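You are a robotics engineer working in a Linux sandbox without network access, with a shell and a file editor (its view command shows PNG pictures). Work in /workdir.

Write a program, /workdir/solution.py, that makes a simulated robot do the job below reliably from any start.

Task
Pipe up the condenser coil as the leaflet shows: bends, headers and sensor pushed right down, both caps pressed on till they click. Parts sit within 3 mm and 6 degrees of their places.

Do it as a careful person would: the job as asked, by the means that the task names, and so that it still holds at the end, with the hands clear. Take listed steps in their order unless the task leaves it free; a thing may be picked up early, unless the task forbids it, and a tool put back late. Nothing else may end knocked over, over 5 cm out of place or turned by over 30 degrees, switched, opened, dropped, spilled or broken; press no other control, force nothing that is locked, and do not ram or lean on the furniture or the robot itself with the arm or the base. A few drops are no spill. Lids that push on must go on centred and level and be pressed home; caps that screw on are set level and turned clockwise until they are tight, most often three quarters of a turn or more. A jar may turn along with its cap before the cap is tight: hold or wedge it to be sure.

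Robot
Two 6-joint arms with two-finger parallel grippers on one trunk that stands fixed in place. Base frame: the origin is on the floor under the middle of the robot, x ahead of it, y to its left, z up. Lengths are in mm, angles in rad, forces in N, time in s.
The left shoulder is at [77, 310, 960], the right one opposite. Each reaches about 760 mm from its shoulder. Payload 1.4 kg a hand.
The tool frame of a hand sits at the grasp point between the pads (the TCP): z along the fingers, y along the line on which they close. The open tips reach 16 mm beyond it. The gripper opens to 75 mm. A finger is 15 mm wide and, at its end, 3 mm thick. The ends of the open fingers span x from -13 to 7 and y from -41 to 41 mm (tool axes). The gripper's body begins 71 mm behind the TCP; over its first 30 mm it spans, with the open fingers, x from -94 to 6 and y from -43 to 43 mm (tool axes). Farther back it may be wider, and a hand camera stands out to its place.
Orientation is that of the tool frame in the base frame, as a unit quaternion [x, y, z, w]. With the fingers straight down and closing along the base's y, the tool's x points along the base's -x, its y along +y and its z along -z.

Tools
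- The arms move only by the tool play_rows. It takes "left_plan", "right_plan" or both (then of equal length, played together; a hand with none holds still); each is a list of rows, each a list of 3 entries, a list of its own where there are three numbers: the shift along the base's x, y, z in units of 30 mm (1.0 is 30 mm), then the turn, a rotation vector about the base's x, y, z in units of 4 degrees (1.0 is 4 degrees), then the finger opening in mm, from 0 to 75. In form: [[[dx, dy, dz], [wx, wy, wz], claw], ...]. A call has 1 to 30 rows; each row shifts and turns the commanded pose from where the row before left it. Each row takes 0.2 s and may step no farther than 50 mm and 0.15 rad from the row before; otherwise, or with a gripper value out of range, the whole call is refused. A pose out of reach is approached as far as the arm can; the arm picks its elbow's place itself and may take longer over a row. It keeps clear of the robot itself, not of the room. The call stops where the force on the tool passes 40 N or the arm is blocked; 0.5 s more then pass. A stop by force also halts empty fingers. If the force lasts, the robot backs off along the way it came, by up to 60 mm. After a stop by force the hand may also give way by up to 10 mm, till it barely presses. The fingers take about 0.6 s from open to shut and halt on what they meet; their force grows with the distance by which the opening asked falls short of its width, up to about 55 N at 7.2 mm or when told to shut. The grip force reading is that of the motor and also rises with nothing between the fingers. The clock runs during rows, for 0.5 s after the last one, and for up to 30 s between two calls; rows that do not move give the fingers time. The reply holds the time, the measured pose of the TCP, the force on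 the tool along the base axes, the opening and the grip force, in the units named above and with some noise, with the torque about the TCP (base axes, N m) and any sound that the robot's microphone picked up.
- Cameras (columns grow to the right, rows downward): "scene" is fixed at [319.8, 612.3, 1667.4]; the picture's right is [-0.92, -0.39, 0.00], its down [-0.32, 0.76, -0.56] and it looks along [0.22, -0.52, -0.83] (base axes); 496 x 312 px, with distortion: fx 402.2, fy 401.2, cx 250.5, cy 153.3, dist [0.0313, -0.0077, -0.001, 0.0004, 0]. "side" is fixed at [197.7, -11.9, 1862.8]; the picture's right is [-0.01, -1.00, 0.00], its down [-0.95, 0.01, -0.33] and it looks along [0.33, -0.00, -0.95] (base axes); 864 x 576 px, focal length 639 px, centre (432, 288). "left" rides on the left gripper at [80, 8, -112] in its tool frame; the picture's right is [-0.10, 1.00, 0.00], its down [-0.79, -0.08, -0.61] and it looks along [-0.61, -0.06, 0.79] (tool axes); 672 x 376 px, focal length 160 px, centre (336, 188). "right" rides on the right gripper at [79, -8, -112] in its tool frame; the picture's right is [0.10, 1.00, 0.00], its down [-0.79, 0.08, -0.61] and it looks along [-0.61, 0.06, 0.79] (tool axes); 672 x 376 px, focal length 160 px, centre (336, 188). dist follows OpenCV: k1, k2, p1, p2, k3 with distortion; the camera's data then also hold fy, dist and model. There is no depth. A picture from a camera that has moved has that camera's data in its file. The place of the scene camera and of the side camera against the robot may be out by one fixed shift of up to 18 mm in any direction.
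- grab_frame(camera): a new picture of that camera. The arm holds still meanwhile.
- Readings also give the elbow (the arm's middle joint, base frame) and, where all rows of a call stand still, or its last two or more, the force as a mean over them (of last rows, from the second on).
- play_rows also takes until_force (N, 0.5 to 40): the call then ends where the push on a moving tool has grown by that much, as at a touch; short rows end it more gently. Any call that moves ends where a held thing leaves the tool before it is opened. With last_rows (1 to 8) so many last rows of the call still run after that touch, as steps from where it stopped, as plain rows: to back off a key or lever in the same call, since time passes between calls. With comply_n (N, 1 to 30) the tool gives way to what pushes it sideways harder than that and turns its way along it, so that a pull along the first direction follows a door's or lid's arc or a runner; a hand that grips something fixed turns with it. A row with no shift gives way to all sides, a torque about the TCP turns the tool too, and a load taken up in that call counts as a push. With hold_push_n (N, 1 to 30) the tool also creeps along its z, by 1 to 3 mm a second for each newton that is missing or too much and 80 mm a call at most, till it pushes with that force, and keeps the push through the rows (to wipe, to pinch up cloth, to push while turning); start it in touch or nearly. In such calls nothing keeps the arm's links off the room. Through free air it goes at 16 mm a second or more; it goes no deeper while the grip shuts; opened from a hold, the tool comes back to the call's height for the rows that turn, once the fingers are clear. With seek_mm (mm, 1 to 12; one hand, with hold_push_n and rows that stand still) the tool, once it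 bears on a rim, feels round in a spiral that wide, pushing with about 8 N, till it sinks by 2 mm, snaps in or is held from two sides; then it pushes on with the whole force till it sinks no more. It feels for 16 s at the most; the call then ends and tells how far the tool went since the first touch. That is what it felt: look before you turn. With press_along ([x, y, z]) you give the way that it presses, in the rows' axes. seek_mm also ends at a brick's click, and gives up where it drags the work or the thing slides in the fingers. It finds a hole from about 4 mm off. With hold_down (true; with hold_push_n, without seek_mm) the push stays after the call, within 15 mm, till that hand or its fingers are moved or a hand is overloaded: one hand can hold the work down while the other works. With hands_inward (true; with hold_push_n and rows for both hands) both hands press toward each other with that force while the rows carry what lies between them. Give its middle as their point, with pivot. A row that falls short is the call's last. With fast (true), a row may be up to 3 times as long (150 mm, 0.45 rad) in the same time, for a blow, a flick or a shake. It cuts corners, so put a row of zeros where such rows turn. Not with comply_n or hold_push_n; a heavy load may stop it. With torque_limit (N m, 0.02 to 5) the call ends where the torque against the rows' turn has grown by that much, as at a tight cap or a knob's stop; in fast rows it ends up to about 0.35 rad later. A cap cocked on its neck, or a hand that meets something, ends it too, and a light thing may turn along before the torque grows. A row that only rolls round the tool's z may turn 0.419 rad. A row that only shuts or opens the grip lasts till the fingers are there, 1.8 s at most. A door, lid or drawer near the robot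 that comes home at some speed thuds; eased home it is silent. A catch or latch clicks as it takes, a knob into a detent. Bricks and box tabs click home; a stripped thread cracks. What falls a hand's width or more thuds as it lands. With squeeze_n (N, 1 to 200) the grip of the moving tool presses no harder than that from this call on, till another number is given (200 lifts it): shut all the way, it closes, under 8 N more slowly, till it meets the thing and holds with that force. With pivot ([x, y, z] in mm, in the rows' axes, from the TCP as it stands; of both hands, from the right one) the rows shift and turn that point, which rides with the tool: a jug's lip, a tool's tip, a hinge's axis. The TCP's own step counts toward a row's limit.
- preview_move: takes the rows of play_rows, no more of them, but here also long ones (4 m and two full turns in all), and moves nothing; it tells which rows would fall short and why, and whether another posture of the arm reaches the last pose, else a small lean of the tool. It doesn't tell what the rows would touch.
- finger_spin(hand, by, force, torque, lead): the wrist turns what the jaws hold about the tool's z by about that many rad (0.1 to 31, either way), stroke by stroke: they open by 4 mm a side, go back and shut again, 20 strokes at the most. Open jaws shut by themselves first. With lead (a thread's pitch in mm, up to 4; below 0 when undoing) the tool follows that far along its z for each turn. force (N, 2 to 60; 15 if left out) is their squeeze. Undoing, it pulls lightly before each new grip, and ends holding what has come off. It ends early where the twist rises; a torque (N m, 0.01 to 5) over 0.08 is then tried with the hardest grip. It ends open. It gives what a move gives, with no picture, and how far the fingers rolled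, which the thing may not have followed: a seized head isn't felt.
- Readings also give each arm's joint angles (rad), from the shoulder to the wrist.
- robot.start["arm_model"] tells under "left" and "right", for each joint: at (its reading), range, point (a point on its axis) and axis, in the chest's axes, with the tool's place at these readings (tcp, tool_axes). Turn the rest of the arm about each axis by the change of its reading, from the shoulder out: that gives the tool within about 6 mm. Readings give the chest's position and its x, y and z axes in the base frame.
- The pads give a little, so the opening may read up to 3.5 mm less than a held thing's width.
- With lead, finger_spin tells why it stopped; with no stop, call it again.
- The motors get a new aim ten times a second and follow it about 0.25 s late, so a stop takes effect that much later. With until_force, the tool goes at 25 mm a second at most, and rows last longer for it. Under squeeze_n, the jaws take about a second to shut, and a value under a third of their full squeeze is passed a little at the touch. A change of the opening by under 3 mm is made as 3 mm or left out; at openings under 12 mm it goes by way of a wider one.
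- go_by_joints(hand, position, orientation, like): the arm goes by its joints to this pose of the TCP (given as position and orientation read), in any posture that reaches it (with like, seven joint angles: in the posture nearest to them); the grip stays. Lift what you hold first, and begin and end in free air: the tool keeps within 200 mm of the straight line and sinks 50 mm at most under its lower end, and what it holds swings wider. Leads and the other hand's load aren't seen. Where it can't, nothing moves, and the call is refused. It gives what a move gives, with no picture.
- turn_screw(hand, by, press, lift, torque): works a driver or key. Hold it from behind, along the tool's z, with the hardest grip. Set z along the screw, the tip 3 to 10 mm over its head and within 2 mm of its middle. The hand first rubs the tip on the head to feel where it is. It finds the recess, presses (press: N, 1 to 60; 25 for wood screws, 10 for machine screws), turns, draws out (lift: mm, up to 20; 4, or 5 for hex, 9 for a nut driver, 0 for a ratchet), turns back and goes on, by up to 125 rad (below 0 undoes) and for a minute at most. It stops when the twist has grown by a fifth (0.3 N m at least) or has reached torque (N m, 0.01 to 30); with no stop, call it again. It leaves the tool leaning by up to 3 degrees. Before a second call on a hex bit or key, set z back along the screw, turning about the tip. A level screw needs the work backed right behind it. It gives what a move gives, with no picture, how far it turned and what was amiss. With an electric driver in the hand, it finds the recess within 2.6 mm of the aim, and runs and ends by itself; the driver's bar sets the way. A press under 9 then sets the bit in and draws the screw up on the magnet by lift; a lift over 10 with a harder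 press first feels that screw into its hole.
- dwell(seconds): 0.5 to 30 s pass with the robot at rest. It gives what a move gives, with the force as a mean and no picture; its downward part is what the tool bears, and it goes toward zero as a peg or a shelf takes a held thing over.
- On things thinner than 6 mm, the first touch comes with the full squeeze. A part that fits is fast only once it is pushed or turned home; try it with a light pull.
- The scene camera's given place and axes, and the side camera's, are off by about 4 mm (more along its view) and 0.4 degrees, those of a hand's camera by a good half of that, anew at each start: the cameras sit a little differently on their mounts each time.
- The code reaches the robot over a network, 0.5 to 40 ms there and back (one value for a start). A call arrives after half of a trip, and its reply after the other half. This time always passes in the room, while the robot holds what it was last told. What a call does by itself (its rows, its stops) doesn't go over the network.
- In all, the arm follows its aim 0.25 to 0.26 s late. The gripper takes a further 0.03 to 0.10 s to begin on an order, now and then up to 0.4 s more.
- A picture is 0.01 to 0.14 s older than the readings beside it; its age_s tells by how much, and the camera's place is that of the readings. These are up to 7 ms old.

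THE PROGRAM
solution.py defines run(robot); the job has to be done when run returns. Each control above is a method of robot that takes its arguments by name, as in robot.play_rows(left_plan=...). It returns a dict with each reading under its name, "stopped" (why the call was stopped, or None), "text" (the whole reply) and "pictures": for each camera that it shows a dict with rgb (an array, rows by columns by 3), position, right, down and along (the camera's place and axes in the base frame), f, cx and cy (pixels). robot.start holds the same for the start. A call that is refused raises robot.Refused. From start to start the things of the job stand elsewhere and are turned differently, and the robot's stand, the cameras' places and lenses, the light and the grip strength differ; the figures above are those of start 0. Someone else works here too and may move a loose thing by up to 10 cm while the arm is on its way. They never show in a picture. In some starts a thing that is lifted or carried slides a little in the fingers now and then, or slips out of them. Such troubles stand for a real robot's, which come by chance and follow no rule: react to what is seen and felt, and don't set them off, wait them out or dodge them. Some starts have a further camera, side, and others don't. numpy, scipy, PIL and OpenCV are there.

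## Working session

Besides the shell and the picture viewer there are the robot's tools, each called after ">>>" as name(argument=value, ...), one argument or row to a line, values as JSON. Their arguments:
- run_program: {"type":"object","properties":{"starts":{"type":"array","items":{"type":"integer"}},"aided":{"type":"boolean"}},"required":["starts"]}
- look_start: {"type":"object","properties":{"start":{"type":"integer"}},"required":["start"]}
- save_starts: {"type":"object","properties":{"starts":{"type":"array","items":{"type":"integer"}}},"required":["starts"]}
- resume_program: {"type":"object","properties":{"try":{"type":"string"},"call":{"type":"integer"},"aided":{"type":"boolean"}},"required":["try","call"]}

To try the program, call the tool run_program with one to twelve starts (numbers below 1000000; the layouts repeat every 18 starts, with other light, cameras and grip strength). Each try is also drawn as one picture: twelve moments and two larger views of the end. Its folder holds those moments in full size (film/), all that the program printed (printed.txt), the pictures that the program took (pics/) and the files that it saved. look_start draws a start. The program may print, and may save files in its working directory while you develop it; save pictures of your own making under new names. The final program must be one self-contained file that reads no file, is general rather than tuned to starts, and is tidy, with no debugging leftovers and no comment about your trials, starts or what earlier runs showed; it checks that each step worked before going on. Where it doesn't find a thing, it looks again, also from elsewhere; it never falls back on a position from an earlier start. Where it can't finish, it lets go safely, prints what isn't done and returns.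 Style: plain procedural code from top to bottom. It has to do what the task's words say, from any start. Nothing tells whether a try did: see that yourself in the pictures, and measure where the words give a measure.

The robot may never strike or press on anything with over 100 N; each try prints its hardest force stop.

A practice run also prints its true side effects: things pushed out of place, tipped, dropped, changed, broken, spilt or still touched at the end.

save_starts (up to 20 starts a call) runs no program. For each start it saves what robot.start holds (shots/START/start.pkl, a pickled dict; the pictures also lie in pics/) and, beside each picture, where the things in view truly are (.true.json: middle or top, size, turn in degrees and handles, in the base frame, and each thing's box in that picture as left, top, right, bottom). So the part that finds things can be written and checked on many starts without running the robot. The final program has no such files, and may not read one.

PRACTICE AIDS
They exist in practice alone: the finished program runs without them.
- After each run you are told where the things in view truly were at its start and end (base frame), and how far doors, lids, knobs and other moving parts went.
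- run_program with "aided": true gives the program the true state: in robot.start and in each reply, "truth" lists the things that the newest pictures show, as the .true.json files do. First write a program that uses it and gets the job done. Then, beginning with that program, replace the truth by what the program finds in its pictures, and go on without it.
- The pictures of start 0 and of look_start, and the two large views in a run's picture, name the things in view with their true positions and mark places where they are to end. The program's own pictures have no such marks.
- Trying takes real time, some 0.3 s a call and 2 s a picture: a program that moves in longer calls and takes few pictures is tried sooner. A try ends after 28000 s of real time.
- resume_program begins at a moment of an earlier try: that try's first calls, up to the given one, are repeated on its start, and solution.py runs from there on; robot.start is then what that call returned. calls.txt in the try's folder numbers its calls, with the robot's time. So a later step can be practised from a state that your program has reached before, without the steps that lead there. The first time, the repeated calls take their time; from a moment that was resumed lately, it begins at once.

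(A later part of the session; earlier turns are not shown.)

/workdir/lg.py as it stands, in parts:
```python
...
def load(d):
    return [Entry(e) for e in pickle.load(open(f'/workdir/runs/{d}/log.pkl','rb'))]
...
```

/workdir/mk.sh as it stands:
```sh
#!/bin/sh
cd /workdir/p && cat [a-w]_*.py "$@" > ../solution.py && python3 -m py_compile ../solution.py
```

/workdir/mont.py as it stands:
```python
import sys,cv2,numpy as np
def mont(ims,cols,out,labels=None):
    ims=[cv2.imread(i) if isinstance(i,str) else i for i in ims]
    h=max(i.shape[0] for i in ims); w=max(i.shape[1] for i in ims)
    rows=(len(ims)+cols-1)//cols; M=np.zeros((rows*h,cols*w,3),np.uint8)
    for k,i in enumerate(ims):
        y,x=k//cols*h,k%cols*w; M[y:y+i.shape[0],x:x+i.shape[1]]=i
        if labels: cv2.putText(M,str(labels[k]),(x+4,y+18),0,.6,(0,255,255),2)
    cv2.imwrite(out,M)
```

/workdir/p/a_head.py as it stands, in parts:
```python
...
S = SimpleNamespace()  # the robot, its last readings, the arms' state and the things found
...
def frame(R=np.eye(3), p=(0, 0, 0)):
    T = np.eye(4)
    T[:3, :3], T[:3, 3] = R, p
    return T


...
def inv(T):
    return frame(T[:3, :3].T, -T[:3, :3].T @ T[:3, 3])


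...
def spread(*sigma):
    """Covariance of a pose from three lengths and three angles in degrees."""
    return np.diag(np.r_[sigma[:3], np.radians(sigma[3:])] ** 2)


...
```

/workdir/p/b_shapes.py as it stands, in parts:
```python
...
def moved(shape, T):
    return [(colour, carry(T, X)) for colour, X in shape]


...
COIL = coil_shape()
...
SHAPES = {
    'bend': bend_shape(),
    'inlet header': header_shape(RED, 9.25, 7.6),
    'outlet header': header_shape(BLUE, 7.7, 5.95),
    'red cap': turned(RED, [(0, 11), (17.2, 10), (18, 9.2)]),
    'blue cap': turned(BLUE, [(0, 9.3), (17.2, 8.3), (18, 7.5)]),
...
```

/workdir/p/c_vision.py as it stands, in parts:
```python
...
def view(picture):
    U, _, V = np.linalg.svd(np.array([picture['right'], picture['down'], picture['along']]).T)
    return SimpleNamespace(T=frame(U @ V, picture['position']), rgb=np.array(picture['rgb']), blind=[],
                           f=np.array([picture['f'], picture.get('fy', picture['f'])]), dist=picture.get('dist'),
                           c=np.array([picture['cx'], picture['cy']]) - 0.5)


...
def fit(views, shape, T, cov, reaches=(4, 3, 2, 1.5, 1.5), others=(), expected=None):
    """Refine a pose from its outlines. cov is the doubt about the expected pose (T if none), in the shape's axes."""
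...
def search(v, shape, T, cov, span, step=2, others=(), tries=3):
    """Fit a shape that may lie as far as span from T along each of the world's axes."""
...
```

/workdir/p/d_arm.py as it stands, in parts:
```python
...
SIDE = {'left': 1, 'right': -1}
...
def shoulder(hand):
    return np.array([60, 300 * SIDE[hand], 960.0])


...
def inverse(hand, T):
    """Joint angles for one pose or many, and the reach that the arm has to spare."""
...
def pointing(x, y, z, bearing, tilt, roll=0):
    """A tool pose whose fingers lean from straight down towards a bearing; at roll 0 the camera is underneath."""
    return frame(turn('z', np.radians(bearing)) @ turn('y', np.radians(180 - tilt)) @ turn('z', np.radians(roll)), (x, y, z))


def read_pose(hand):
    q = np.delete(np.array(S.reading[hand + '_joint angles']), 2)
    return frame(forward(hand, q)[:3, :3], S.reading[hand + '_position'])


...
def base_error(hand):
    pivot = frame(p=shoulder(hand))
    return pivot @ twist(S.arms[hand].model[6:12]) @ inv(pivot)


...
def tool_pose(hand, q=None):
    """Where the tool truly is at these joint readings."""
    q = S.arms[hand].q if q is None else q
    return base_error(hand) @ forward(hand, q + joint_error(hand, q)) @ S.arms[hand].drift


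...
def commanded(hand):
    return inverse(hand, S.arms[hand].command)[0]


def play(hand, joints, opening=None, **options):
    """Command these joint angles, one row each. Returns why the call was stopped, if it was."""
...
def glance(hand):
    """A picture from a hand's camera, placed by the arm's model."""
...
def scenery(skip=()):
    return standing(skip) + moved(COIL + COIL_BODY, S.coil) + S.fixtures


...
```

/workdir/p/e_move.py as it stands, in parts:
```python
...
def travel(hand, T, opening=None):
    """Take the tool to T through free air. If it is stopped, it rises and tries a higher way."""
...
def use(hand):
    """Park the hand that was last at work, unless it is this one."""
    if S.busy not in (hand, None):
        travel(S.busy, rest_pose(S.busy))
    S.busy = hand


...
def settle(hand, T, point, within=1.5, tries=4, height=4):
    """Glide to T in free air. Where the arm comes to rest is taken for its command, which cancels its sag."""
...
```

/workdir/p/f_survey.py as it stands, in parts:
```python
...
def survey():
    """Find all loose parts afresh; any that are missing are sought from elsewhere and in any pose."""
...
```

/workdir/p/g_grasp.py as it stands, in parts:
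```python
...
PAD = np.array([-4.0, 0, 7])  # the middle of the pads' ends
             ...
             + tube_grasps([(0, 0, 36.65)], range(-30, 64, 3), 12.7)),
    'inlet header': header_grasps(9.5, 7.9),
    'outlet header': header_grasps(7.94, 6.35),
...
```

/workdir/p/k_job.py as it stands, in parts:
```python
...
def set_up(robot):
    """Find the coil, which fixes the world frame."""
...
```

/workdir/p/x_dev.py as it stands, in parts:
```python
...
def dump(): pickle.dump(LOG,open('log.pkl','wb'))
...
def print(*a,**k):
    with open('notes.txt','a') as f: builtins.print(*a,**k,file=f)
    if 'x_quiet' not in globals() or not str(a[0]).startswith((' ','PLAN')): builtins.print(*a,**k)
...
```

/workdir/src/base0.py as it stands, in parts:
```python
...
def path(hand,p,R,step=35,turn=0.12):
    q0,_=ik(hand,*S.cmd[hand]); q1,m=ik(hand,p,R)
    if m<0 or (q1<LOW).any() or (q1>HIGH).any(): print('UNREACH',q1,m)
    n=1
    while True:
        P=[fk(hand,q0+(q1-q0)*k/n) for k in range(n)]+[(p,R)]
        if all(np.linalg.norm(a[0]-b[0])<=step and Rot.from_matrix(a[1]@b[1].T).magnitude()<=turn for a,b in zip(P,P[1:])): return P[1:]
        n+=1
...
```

```bash
cd /workdir; cat > p/x13.py <<'EOF'
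def run(robot):
    set_up(robot); survey(); hand='left'; arm=S.arms[hand]
    part=[p for p in S.parts if p.kind=='inlet header'][0]; use(hand)
    base=pointing(*part.T[:3,3]+[0,0,125],-15,72)
    out=(base[:3,3]-shoulder(hand))*[1,1,0]; out/=np.linalg.norm(out)
    def pose(m):
        opts=np.array([frame(p=out*d)@base for d in np.arange(-80,80,.25)])
        return opts[np.argmin(abs(inverse(hand,inv(base_error(hand))@opts)[1]-m))]
    print('model',np.degrees(arm.model[:6]),arm.model[6:9],np.degrees(arm.model[9:12]),arm.model[12:15])
    travel(hand,pose(40),32); T=part.T
    def report(tag):
        nonlocal T
        v=glance(hand); loose=spread(8,8,4,3,3,3)
        f=max(search(v,part.shape,T,loose,(16,16,10),others=scenery([part])),fit([v],part.shape,T,loose,(12,10,8,6,4,3,2,1.5,1.5),scenery([part])),key=worth)
        if f.score>.6: T=f.T
        d=(f.T-part.T)[:3,3]; r=S.reading
        print(tag,'reach model %.1f read %.1f'%(inverse(hand,inv(base_error(hand))@tool_pose(hand))[1],inverse(hand,read_pose(hand))[1]),'short %.1f dz %.1f pitch %.1f score %.2f'%(d@out,d[2],np.degrees(f.T[0,2]),f.score),
              'joints',np.degrees(r['left_joint angles'])[[1,3,4]].round(1),'mine',np.degrees(arm.q[1:4]).round(1),'cmd',np.degrees(commanded(hand)[1:4]).round(1),r['left_elbow'],r['left_contact_force'],r['stopped'])
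    for m in (30,20,15,12,10,8,6,4,2,0.5,4,8,15):
        settle(hand,pose(m),PAD,2,2); report('m=%s glide'%m)
        play(hand,[commanded(hand)]*5); report('      still')
        play(hand,[commanded(hand)]*10); report('      still')
    travel(hand,pose(60)); use(None)
EOF
./mk.sh x_dev.py x13.py
```

```text
(no output)
```

>>> run_program(
  starts=[260,292],
  aided=true,
)

```text
start 260: the program ran to its end; ended at 235 s after 115 calls; force stops 0; side effects: none; picture: runs/046_start260/film.png
truly, at the start (base frame, mm): copper coil bend middle [500.0, 173.0, 766.0], turned -4.0 degrees; copper coil bend middle [497.0, 131.0, 766.0], turned -4.0 degrees; copper coil bend middle [494.0, 89.0, 766.0], turned -4.0 degrees; copper coil bend middle [492.0, 47.0, 766.0], turned -4.0 degrees; copper coil bend middle [489.0, 5.0, 766.0], turned -4.0 degrees; copper coil bend middle [486.0, -37.0, 766.0], turned -4.0 degrees; copper coil bend middle [483.0, -79.0, 766.0], turned -4.0 degrees; copper coil bend middle [481.0, -121.0, 766.0], turned -4.0 degrees; copper coil bend middle [478.0, -163.0, 766.0], turned -4.0 degrees; copper coil bend middle [475.0, -204.0, 766.0], turned -4.0 degrees; inlet header middle [774.0, 341.0, 793.0], turned -15.0 degrees; outlet header middle [677.0, -211.0, 793.0], turned -1.0 degrees; yellow coil sensor middle [567.0, -277.0, 767.0], turned 10.0 degrees; red header cap middle [605.0, 312.0, 749.0], turned 125.0 degrees; blue header cap middle [710.0, -333.0, 749.0], turned -111.0 degrees
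truly, at the end (base frame, mm): copper coil bend middle [500.0, 173.0, 766.0], turned -4.0 degrees; copper coil bend middle [497.0, 131.0, 766.0], turned -4.0 degrees; copper coil bend middle [494.0, 89.0, 766.0], turned -4.0 degrees; copper coil bend middle [492.0, 47.0, 766.0], turned -4.0 degrees; copper coil bend middle [489.0, 5.0, 766.0], turned -4.0 degrees; copper coil bend middle [486.0, -37.0, 766.0], turned -4.0 degrees; copper coil bend middle [483.0, -79.0, 766.0], turned -4.0 degrees; copper coil bend middle [481.0, -121.0, 766.0], turned -4.0 degrees; copper coil bend middle [478.0, -163.0, 766.0], turned -4.0 degrees; copper coil bend middle [475.0, -204.0, 766.0], turned -4.0 degrees; inlet header middle [774.0, 328.0, 792.0], turned -15.0 degrees; outlet header middle [677.0, -211.0, 793.0], turned -1.0 degrees; yellow coil sensor middle [567.0, -277.0, 767.0], turned 10.0 degrees; red header cap middle [605.0, 312.0, 749.0], turned 125.0 degrees; blue header cap middle [710.0, -333.0, 749.0], turned -111.0 degrees; sensor holder block middle [620.0, -295.0, 747.0], turned -90.0 degrees
, -0.2] None
    settle [1.02 2.47 1.4 ]
    settle [ 3.29 -0.38 18.4 ]
m=0.5 glide reach model 0.5 read 0.1 short 29.7 dz 11.0 pitch 0.5 score 0.37 joints [84.7 15.8 12.2] mine [83.1 18.9 10.8] cmd [84.4 18.3 11.2] [339.9, 337.9, 984.0] [-1.9, -1.2, 0.6] None
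      still reach model 0.4 read 0.0 short 22.0 dz -1.9 pitch -1.3 score 0.04 joints [84.1 15.8 11.5] mine [82.7 18.7 10.1] cmd [84.4 18.3 11.2] [339.9, 338.0, 987.0] [-3.1, 1.2, 4.8] None
      still reach model 0.1 read 0.2 short 19.4 dz 4.7 pitch -2.9 score 0.37 joints [85.2 16.3 12.9] mine [85.2 16.4 12.9] cmd [84.4 18.3 11.2] [340.0, 337.9, 981.9] [-2.9, -0.7, 0.7] None
    settle [ 1.6  -0.08  0.52]
m=4 glide reach model 2.7 read 2.4 short 31.7 dz -9.0 pitch -6.8 score 0.38 joints [81.4 25.1  8.1] mine [81.  25.7  7.7] cmd [80.4 27.4  6.8] [338.0, 338.1, 999.0] [3.1, 1.0, 0.6] None
      still reach model 2.8 read 2.4 short 25.3 dz 0.3 pitch -0.4 score 0.76 joints [81.4 25.3  8.1] mine [81.1 25.9  7.8] cmd [80.4 27.4  6.8] [338.0, 338.1, 999.0] [2.8, 0.5, 0.3] None
      still reach model 2.8 read 2.6 short 24.9 dz -0.1 pitch -0.1 score 0.74 joints [81.4 25.3  8.1] mine [81.1 26.   7.8] cmd [80.4 27.4  6.8] [338.0, 338.1, 999.0] [3.3, -0.1, 0.7] None
    settle [-2.66 -0.83 -8.78]
    settle [ -2.58  -0.01 -12.32]
m=8 glide reach model 8.3 read 8.1 short 12.2 dz -6.3 pitch -2.7 score 0.24 joints [77.8 34.3  3.9] mine [77.6 34.7  3.7] cmd [77.3 34.2  3.5] [334.9, 338.1, 1016.0] [2.0, 1.3, -1.6] None
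      still reach model 8.4 read 8.1 short 11.7 dz -6.0 pitch -2.9 score 0.24 joints [77.8 34.3  3.9] mine [77.5 34.8  3.7] cmd [77.3 34.2  3.5] [334.9, 338.1, 1016.0] [0.8, 0.1, 0.1] None
      still reach model 8.3 read 8.1 short 12.4 dz -6.4 pitch -1.9 score 0.24 joints [77.8 34.3  3.9] mine [77.6 34.7  3.7] cmd [77.3 34.2  3.5] [334.9, 338.1, 1016.0] [-0.6, 0.7, -1.6] None
    settle [-0.77 -0.77 -5.66]
    settle [-1.26  1.07 -6.41]
m=15 glide reach model 15.2 read 15.2 short 4.9 dz -0.5 pitch -1.1 score 0.33 joints [73.8 41.6 -0.1] mine [73.6 42.  -0.2] cmd [73.5 41.7 -0.4] [331.0, 338.0, 1034.0] [5.7, 0.0, -1.2] None
      still reach model 15.2 read 15.1 short 6.0 dz -4.3 pitch -2.6 score 0.19 joints [73.8 41.7 -0.1] mine [73.6 41.9 -0.2] cmd [73.5 41.7 -0.4] [331.0, 338.0, 1034.0] [0.3, -0.1, -0.6] None
      still reach model 15.1 read 15.1 short 3.4 dz -5.0 pitch -1.4 score 0.24 joints [73.8 41.7 -0.1] mine [73.7 41.9 -0.2] cmd [73.5 41.7 -0.4] [331.0, 338.0, 1034.0] [0.0, 0.3, -0.8] None

start 292: the program crashed; ended at 180 s after 84 calls; force stops 2, the hardest at 78 N; side effects: coil inlet is still touched; picture: runs/046_start292/film.png
truly, at the start (base frame, mm): copper coil bend middle [501.0, 285.0, 766.0], turned 0.0 degrees; copper coil bend middle [501.0, 243.0, 766.0], turned 0.0 degrees; copper coil bend middle [501.0, 201.0, 766.0], turned 0.0 degrees; copper coil bend middle [501.0, 159.0, 766.0], turned 0.0 degrees; copper coil bend middle [501.0, 117.0, 766.0], turned 0.0 degrees; copper coil bend middle [501.0, 75.0, 766.0], turned 0.0 degrees; copper coil bend middle [501.0, 33.0, 766.0], turned 0.0 degrees; copper coil bend middle [501.0, -9.0, 766.0], turned 0.0 degrees; copper coil bend middle [501.0, -51.0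, 766.0], turned 0.0 degrees; copper coil bend middle [503.0, -181.0, 761.0], turned -30.0 degrees; inlet header middle [740.0, 392.0, 793.0], turned 6.0 degrees; outlet header middle [656.0, -160.0, 793.0], turned -8.0 degrees; yellow coil sensor middle [535.0, -276.0, 767.0], turned -15.0 degrees; red header cap middle [428.0, 318.0, 749.0], turned -30.0 degrees; blue header cap middle [757.0, -277.0, 749.0], turned -136.0 degrees; bend holder block middle [501.0, 96.0, 747.0], turned -90.0 degrees
truly, at the end (base frame, mm): copper coil bend middle [501.0, 285.0, 766.0], turned 0.0 degrees; copper coil bend middle [501.0, 243.0, 766.0], turned 0.0 degrees; copper coil bend middle [501.0, 201.0, 766.0], turned 0.0 degrees; copper coil bend middle [501.0, 159.0, 766.0], turned 0.0 degrees; copper coil bend middle [501.0, 117.0, 766.0], turned 0.0 degrees; copper coil bend middle [501.0, 75.0, 766.0], turned 0.0 degrees; copper coil bend middle [501.0, 33.0, 766.0], turned 0.0 degrees; copper coil bend middle [501.0, -9.0, 766.0], turned 0.0 degrees; copper coil bend middle [501.0, -51.0, 766.0], turned 0.0 degrees; copper coil bend middle [503.0, -181.0, 761.0], turned -30.0 degrees; inlet header middle [741.0, 393.0, 793.0], turned 4.0 degrees; outlet header middle [656.0, -160.0, 793.0], turned -8.0 degrees; yellow coil sensor middle [535.0, -276.0, 767.0], turned -15.0 degrees; red header cap middle [428.0, 318.0, 749.0], turned -30.0 degrees; blue header cap middle [757.0, -277.0, 749.0], turned -136.0 degrees; header holder block middle [740.0, 392.0, 747.0], turned -85.0 degrees
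[76.8 33.6 -3.9] [329.1, 366.2, 1021.9] [-5.6, -1.4, 0.5] None
      still reach model 9.2 read 8.3 short 2.3 dz 1.5 pitch 0.4 score 0.75 joints [76.5 34.6 -4.4] mine [76.3 34.9 -4.4] cmd [76.8 33.6 -3.9] [329.1, 366.2, 1021.9] [-1.7, -0.4, 0.0] None
      still reach model 9.3 read 8.6 short 2.3 dz 1.6 pitch 0.4 score 0.74 joints [76.5 34.5 -4.4] mine [76.3 34.9 -4.4] cmd [76.8 33.6 -3.9] [329.1, 366.2, 1021.9] [-1.9, -0.8, -0.2] None
    settle [ 0.12  0.92 -3.38]
m=6 glide reach model 5.4 read 4.9 short 5.8 dz 1.4 pitch 0.3 score 0.74 joints [79.  29.7 -1.9] mine [79.  29.8 -1.9] cmd [78.5 30.3 -2.2] [330.8, 367.0, 1011.1] [4.6, 0.6, -1.0] None
      still reach model 5.6 read 5.1 short 5.6 dz 1.0 pitch 0.3 score 0.74 joints [79.  29.8 -1.9] mine [78.9 30.  -1.9] cmd [78.5 30.3 -2.2] [331.1, 365.9, 1010.0] [3.7, 0.5, -0.1] None
      still reach model 5.6 read 5.0 short 5.5 dz 1.0 pitch 0.3 score 0.75 joints [79.  29.9 -1.9] mine [78.9 30.1 -1.9] cmd [78.5 30.3 -2.2] [331.0, 366.0, 1011.1] [4.1, 0.3, -0.6] None
    settle [-0.56  1.22  4.25]
    settle [ -2.55  -2.35 -12.6 ]
m=4 glide reach model 5.3 read 4.5 short 6.1 dz 1.0 pitch 0.2 score 0.75 joints [79.9 29.1 -1.3] mine [79.6 29.7 -1.5] cmd [79.9 27.8 -0.9] [332.0, 366.1, 1005.8] [-5.1, -1.3, 0.4] None
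      still reach model 5.3 read 4.8 short 6.4 dz 1.9 pitch 0.2 score 0.76 joints [79.8 29.1 -1.3] mine [79.6 29.6 -1.4] cmd [79.9 27.8 -0.9] [331.7, 365.0, 1007.3] [-0.8, 0.2, -0.8] None
      still reach model 5.3 read 4.7 short 6.6 dz 1.9 pitch 0.1 score 0.76 joints [79.8 29.1 -1.3] mine [79.6 29.6 -1.5] cmd [79.9 27.8 -0.9] [331.7, 365.0, 1007.3] [0.6, -0.2, -1.6] None
    STOP stopped in row 17 (left hand): the force on the tool passed its limit at 78 N (the readings are from after the stop); the commanded pose is now the measured one
    STOP stopped in row 15 (left hand): the force on the tool passed its limit at 40 N (the readings are from after the stop); the commanded pose is now the measured one
Traceback (most recent call last):
  File "solution.py", line 1971, in run
    settle(hand,pose(m),PAD,2,2); report('m=%s glide'%m)
    ~~~~~~^^^^^^^^^^^^^^^^^^^^^^
  File "solution.py", line 772, in settle
    raise Trouble('the arm is held up')
<run_path>.Trouble: the arm is held up
```

```bash
cd /workdir; for s in 260 292; do grep -v "^    s" runs/046_start$s/notes.txt | cut -c1-200 | awk '/^model/||/glide/{print} /still/{n++; if(n%2==0)print}'; done
```

```text
model [-0.32 -0.23  0.16 -5.13  0.15 -3.81] [-10.96  -7.64  -1.3 ] [-0.01 -0.74 -0.01] [ 0.7   0.58 -2.71]
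m=30 glide reach model 31.2 read 31.4 short 3.8 dz -0.7 pitch -0.2 score 0.71 joints [67.4 53.8 -6.6] mine [67.2 54.1 -6.7] cmd [67.5 53.7 -6.5] [320.8, 338.0, 1061.0] [1.1, 1.3, -0.4] None
      still reach model 31.3 read 31.4 short 4.2 dz 0.0 pitch -0.4 score 0.79 joints [67.4 53.8 -6.6] mine [67.2 54.2 -6.7] cmd [67.5 53.7 -6.5] [320.9, 338.1, 1061.9] [1.2, -0.4, -0.5] None
m=20 glide reach model 20.0 read 20.3 short 6.0 dz 0.2 pitch -0.8 score 0.77 joints [71.  45.8 -2.6] mine [70.9 46.1 -2.7] cmd [71.1 46.  -2.7] [327.1, 338.1, 1046.1] [2.0, 0.9, -0.2] None
      still reach model 20.0 read 20.3 short 6.3 dz 0.5 pitch -0.7 score 0.78 joints [71.  45.8 -2.6] mine [70.9 46.1 -2.7] cmd [71.1 46.  -2.7] [327.1, 338.1, 1046.1] [1.5, -0.1, 0.3] None
m=15 glide reach model 14.0 read 14.2 short 8.4 dz -0.7 pitch -0.6 score 0.75 joints [73.9 40.6  0.4] mine [73.8 40.8  0.4] cmd [73.5 41.4 -0.2] [331.1, 338.0, 1033.2] [-8.4, -1.7, 0.7] None
      still reach model 14.8 read 14.9 short 8.0 dz 0.2 pitch -0.8 score 0.74 joints [73.5 41.3 -0.1] mine [73.3 41.6 -0.1] cmd [73.5 41.4 -0.2] [331.1, 338.1, 1035.1] [0.7, 0.0, -1.0] None
m=12 glide reach model 12.7 read 12.6 short 9.3 dz -0.3 pitch -0.7 score 0.78 joints [74.9 39.2  0.7] mine [74.7 39.6  0.5] cmd [74.8 38.9  0.9] [332.0, 337.9, 1029.1] [-3.4, -1.2, -0.1] None
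      still reach model 12.6 read 12.6 short 9.2 dz -0.8 pitch -0.5 score 0.72 joints [74.8 39.1  0.7] mine [74.7 39.5  0.5] cmd [74.8 38.9  0.9] [332.0, 337.9, 1029.1] [-3.0, -0.6, 0.2] None
m=10 glide reach model 10.8 read 10.6 short 10.6 dz 0.3 pitch -1.0 score 0.75 joints [75.7 36.9  1.8] mine [75.4 37.5  1.5] cmd [75.8 36.8  1.9] [332.8, 338.0, 1025.1] [-0.4, 0.1, -0.7] None
      still reach model 10.8 read 10.5 short 10.6 dz 0.6 pitch -0.9 score 0.75 joints [75.7 36.9  1.8] mine [75.4 37.5  1.5] cmd [75.8 36.8  1.9] [332.8, 338.0, 1025.1] [0.3, 0.1, -1.5] None
m=8 glide reach model 8.5 read 8.3 short 12.5 dz -0.1 pitch -0.7 score 0.77 joints [76.9 34.5  3.3] mine [76.6 35.   3.1] cmd [77.  34.3  3.3] [335.1, 337.9, 1020.0] [-6.3, -1.1, 0.6] None
      still reach model 8.7 read 8.4 short 12.3 dz 0.6 pitch -0.7 score 0.76 joints [76.8 34.5  3.3] mine [76.5 35.1  3. ] cmd [77.  34.3  3.3] [334.0, 338.0, 1020.0] [-0.8, -0.4, -0.8] None
m=6 glide reach model 6.9 read 6.8 short 14.8 dz 1.1 pitch -1.0 score 0.75 joints [77.7 32.4  3.9] mine [77.5 32.8  3.8] cmd [78.1 31.9  4.4] [335.0, 338.0, 1016.0] [4.9, 0.4, -0.9] None
      still reach model 6.9 read 6.7 short 15.0 dz 0.8 pitch -0.9 score 0.76 joints [77.8 32.4  4. ] mine [77.6 32.8  3.8] cmd [78.1 31.9  4.4] [335.0, 338.0, 1016.0] [-0.5, -0.1, 0.2] None
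m=4 glide reach model 5.0 read 4.5 short 22.4 dz 4.0 pitch -0.8 score 0.79 joints [79.4 29.5  5.3] mine [79.2 30.1  5.1] cmd [79.8 28.5  6.1] [337.0, 338.1, 1009.1] [-1.9, -0.1, -0.3] None
      still reach model 3.8 read 3.6 short 20.4 dz 0.4 pitch -0.7 score 0.79 joints [80.1 27.5  6.4] mine [79.8 28.1  6.1] cmd [79.8 28.5  6.1] [337.1, 337.8, 1005.0] [2.2, 0.6, 0.5] None
m=2 glide reach model 3.1 read 2.5 short 31.4 dz 1.9 pitch -0.2 score 0.77 joints [81.  25.8  8. ] mine [80.7 26.6  7.7] cmd [81.7 24.6  8.3] [338.0, 338.0, 1001.0] [-4.5, -1.9, 0.2] None
      still reach model 2.0 read 1.6 short 29.5 dz 0.2 pitch -0.2 score 0.82 joints [82.3 23.3  9.1] mine [81.8 24.3  8.7] cmd [81.7 24.6  8.3] [338.9, 338.0, 994.9] [1.5, -0.9, -0.2] None
m=0.5 glide reach model 0.5 read 0.1 short 29.7 dz 11.0 pitch 0.5 score 0.37 joints [84.7 15.8 12.2] mine [83.1 18.9 10.8] cmd [84.4 18.3 11.2] [339.9, 337.9, 984.0] [-1.9, -1.2, 0.6] None
      still reach model 0.1 read 0.2 short 19.4 dz 4.7 pitch -2.9 score 0.37 joints [85.2 16.3 12.9] mine [85.2 16.4 12.9] cmd [84.4 18.3 11.2] [340.0, 337.9, 981.9] [-2.9, -0.7, 0.7] None
m=4 glide reach model 2.7 read 2.4 short 31.7 dz -9.0 pitch -6.8 score 0.38 joints [81.4 25.1  8.1] mine [81.  25.7  7.7] cmd [80.4 27.4  6.8] [338.0, 338.1, 999.0] [3.1, 1.0, 0.6] None
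      still reach model 2.8 read 2.6 short 24.9 dz -0.1 pitch -0.1 score 0.74 joints [81.4 25.3  8.1] mine [81.1 26.   7.8] cmd [80.4 27.4  6.8] [338.0, 338.1, 999.0] [3.3, -0.1, 0.7] None
m=8 glide reach model 8.3 read 8.1 short 12.2 dz -6.3 pitch -2.7 score 0.24 joints [77.8 34.3  3.9] mine [77.6 34.7  3.7] cmd [77.3 34.2  3.5] [334.9, 338.1, 1016.0] [2.0, 1.3, -1.6] None
      still reach model 8.3 read 8.1 short 12.4 dz -6.4 pitch -1.9 score 0.24 joints [77.8 34.3  3.9] mine [77.6 34.7  3.7] cmd [77.3 34.2  3.5] [334.9, 338.1, 1016.0] [-0.6, 0.7, -1.6] None
m=15 glide reach model 15.2 read 15.2 short 4.9 dz -0.5 pitch -1.1 score 0.33 joints [73.8 41.6 -0.1] mine [73.6 42.  -0.2] cmd [73.5 41.7 -0.4] [331.0, 338.0, 1034.0] [5.7, 0.0, -1.2] None
      still reach model 15.1 read 15.1 short 3.4 dz -5.0 pitch -1.4 score 0.24 joints [73.8 41.7 -0.1] mine [73.7 41.9 -0.2] cmd [73.5 41.7 -0.4] [331.0, 338.0, 1034.0] [0.0, 0.3, -0.8] None
model [-0.02 -0.04  1.1   2.9   1.35 -0.25] [ 32.99 -15.93  -0.41] [ 0.08 -0.97  0.13] [ 0.71  0.26 -0.15]
m=30 glide reach model 29.2 read 27.9 short 0.3 dz 0.8 pitch 0.1 score 0.75 joints [ 67.5  51.8 -13.1] mine [ 67.4  51.9 -13. ] cmd [ 67.5  52.  -13.2] [316.1, 364.0, 1061.0] [-0.4, 0.6, -0.5] None
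      still reach model 29.3 read 28.0 short 0.3 dz 0.8 pitch 0.1 score 0.75 joints [ 67.5  51.8 -13.1] mine [ 67.4  51.9 -13. ] cmd [ 67.5  52.  -13.2] [316.1, 364.0, 1061.0] [0.1, 0.4, -0.1] None
m=20 glide reach model 21.5 read 20.9 short 1.2 dz 0.5 pitch 0.1 score 0.73 joints [ 70.6  46.5 -10.5] mine [ 70.7  46.4 -10.3] cmd [70.9 45.6 -9.9] [321.0, 364.1, 1048.2] [-0.4, -1.2, 0.7] None
      still reach model 21.5 read 20.6 short 1.3 dz 1.0 pitch 0.1 score 0.74 joints [ 70.6  46.5 -10.5] mine [ 70.6  46.3 -10.3] cmd [70.9 45.6 -9.9] [321.0, 364.1, 1048.2] [-1.8, -1.1, -0.2] None
m=15 glide reach model 15.4 read 14.4 short 1.8 dz 0.9 pitch 0.1 score 0.74 joints [73.3 41.  -7.2] mine [73.2 41.2 -7.2] cmd [73.2 40.9 -7.4] [324.9, 365.2, 1035.9] [-6.6, -0.9, 0.0] None
      still reach model 15.2 read 14.4 short 1.8 dz 1.1 pitch 0.1 score 0.74 joints [73.2 40.9 -7.2] mine [73.1 41.1 -7.2] cmd [73.2 40.9 -7.4] [324.9, 365.2, 1035.9] [-2.5, -0.2, -1.3] None
m=12 glide reach model 11.6 read 11.3 short 1.8 dz 1.3 pitch 0.4 score 0.74 joints [74.9 37.4 -5.9] mine [74.9 37.5 -5.8] cmd [74.7 37.8 -6.1] [327.1, 365.9, 1028.9] [3.6, 0.6, 0.2] None
      still reach model 11.7 read 11.1 short 1.6 dz 1.1 pitch 0.4 score 0.75 joints [74.9 37.5 -5.9] mine [74.8 37.6 -5.8] cmd [74.7 37.8 -6.1] [327.1, 365.9, 1028.9] [4.5, 2.1, -0.1] None
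m=10 glide reach model 9.5 read 8.6 short 2.6 dz 2.0 pitch 0.3 score 0.74 joints [76.4 34.8 -4.5] mine [76.2 35.2 -4.6] cmd [76.  35.3 -4.8] [329.2, 364.9, 1022.0] [6.7, 2.1, -0.7] None
      still reach model 9.5 read 8.8 short 2.3 dz 1.0 pitch 0.4 score 0.74 joints [76.4 34.8 -4.5] mine [76.2 35.1 -4.6] cmd [76.  35.3 -4.8] [329.2, 364.9, 1022.0] [1.6, 0.8, -0.4] None
m=8 glide reach model 9.2 read 8.4 short 2.1 dz 0.9 pitch 0.5 score 0.75 joints [76.5 34.6 -4.4] mine [76.3 34.9 -4.4] cmd [76.8 33.6 -3.9] [329.1, 366.2, 1021.9] [-5.6, -1.4, 0.5] None
      still reach model 9.3 read 8.6 short 2.3 dz 1.6 pitch 0.4 score 0.74 joints [76.5 34.5 -4.4] mine [76.3 34.9 -4.4] cmd [76.8 33.6 -3.9] [329.1, 366.2, 1021.9] [-1.9, -0.8, -0.2] None
m=6 glide reach model 5.4 read 4.9 short 5.8 dz 1.4 pitch 0.3 score 0.74 joints [79.  29.7 -1.9] mine [79.  29.8 -1.9] cmd [78.5 30.3 -2.2] [330.8, 367.0, 1011.1] [4.6, 0.6, -1.0] None
      still reach model 5.6 read 5.0 short 5.5 dz 1.0 pitch 0.3 score 0.75 joints [79.  29.9 -1.9] mine [78.9 30.1 -1.9] cmd [78.5 30.3 -2.2] [331.0, 366.0, 1011.1] [4.1, 0.3, -0.6] None
m=4 glide reach model 5.3 read 4.5 short 6.1 dz 1.0 pitch 0.2 score 0.75 joints [79.9 29.1 -1.3] mine [79.6 29.7 -1.5] cmd [79.9 27.8 -0.9] [332.0, 366.1, 1005.8] [-5.1, -1.3, 0.4] None
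      still reach model 5.3 read 4.7 short 6.6 dz 1.9 pitch 0.1 score 0.76 joints [79.8 29.1 -1.3] mine [79.6 29.6 -1.5] cmd [79.9 27.8 -0.9] [331.7, 365.0, 1007.3] [0.6, -0.2, -1.6] None
```

```bash
cd /workdir; ls runs/045_start296 runs/045_start296/pics | head -20; ls runs/045_start296/pics | wc -l; cat runs/045_start296/pics/$(ls runs/045_start296/pics | grep left.json | head -3 | tail -1); head -12 runs/045_start296/calls.txt; for d in runs/0[34]*; do echo -n "$d:$(ls $d/pics 2>/dev/null| wc -l) "; done; df -h /workdir | tail -1
```

```text
runs/045_start296:
calls.txt
film
film.png
log.pkl
notes.txt
pics
printed.txt
solution.py

runs/045_start296/pics:
000_left.json
000_left.png
000_right.json
000_right.png
000_scene.json
000_scene.png
000_side.json
000_side.png
004_left.json
572
{"position": [541.2, 244.2, 1016.0], "right": [0.7615, -0.0528, 0.6459], "down": [-0.5045, -0.674, 0.5397], "along": [0.4069, -0.7368, -0.5399], "f": 160.5, "cx": 336.0, "cy": 188.0, "age_s": 0.027}1 4.3 s play_rows
2 9.4 s play_rows
3 9.4 s grab_frame
4 13.8 s play_rows
5 13.9 s grab_frame
6 20.4 s play_rows
7 20.4 s grab_frame
8 24.6 s play_rows
9 24.6 s grab_frame
10 28.3 s play_rows
11 28.4 s grab_frame
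12 31.4 s play_rows
runs/030_start223:6 runs/031_start219:0 runs/032_start219:194 runs/033_start219:84 runs/034_start237:622 runs/034_start238:654 runs/034_start241:386 runs/034_start243:328 runs/034_start245:326 runs/034_start247:330 runs/034_start248:450 runs/034_start249:418 runs/035_start254:524 runs/035_start255:350 runs/035_start256:308 runs/035_start260:660 runs/035_start261:322 runs/035_start263:344 runs/035_start265:316 runs/035_start266:414 runs/036_start260:2 runs/037_start260:16 runs/038_start254:86 runs/038_start260:86 runs/039_start255:8 runs/040_start255:8 runs/041_start254:2 runs/042_start254:2 runs/043_start254:322 runs/043_start260:640 runs/043_start270:342 runs/043_start271:328 runs/043_start275:344 runs/043_start277:276 runs/043_start280:312 runs/043_start282:328 runs/044_start277:6 runs/045_start260:554 runs/045_start277:364 runs/045_start291:440 runs/045_start292:404 runs/045_start293:370 runs/045_start296:572 runs/045_start300:314 runs/045_start302:434 runs/046_start260:114 runs/046_start292:84 /dev/vda        252G   11G   71G  13% /
```

```bash
cd /workdir; cat > t65.py <<'EOF'
from lg import *
import builtins,os,json
print=builtins.print
out={}
for d in sorted(os.listdir('runs')):
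  if d[:3] not in ('034','035','043','045') or not os.path.exists(f'runs/{d}/log.pkl'): continue
  calls=[l.split() for l in open(f'runs/{d}/calls.txt')]
  pics={}
  for f in os.listdir(f'runs/{d}/pics'):
    if f.endswith('.json') and 'true' not in f and f[:-5].split('_')[1] in SIDE: pics[f]=json.load(open(f'runs/{d}/pics/{f}'))
  names=sorted(pics,key=lambda f:int(f.split('_')[0]))
  def pose(j): return view(dict(j,rgb=np.zeros((1,1,3)))).T
  small={f:cv2.resize(cv2.imread(f'runs/{d}/pics/{f[:-5]}.png',0),(42,24),interpolation=cv2.INTER_AREA).astype(float) for f in names}
  rows=[];seen=set()
  for e in load(d):
    if e['tag'] in ('s','close','held','free','end') and e['rgb'].shape[1]==672:
        v=e['v']; g=cv2.resize(cv2.cvtColor(v.rgb,cv2.COLOR_RGB2GRAY),(42,24),interpolation=cv2.INTER_AREA).astype(float)
        f=min(names,key=lambda f:abs(small[f]-g).mean())
        if f in seen or abs(small[f]-g).mean()>1.5: continue
        seen.add(f)
        oth=[x for k,t in e['parts'] if t is not None for x in moved(SHAPES[k],t)]
        if e['tag']=='held': oth+=moved(SHAPES[e['kind']],e['Tp'])
        r=fit([v],COIL,e['coil'],spread(4,4,4,1,1,1),(3,2,1.5,1.5),oth)
        if r.score>0.6 and r.count>100:
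            rows.append(dict(hand=f[:-5].split('_')[1],n=int(f.split('_')[0]),tag=e['tag'],time=e['time'],read=pose(pics[f]),true=e['coil']@inv(r.T)@v.T,cov=r.cov,coil=e['coil'],kind=e.get('kind')))
  out[d]=dict(rows=rows,start={h:pose(pics[f'000_{h}.json']) for h in SIDE})
  print(d,len(rows),flush=True)
pickle.dump(out,open('v/pairs.pkl','wb'))
EOF
time python3 t65.py; ls shots | head -30
```

```text
034_start237 212
034_start238 191
034_start241 125
034_start243 102
034_start245 100
034_start247 110
034_start248 135
034_start249 121
035_start254 173
035_start255 108
035_start256 97
035_start260 238
035_start261 102
035_start263 110
035_start265 99
035_start266 117
043_start254 100
043_start260 215
043_start270 110
043_start271 111
043_start275 99
043_start277 75
043_start280 98
043_start282 100
045_start260 181
045_start277 106
045_start291 142
045_start292 123
045_start293 106
045_start296 189
045_start300 96
045_start302 126
0
1
10
11
12
13
14
15
16
17
2
3
4
5
6
7
8
9
real	6m22.309s
user	6m15.806s
sys	0m3.680s
```

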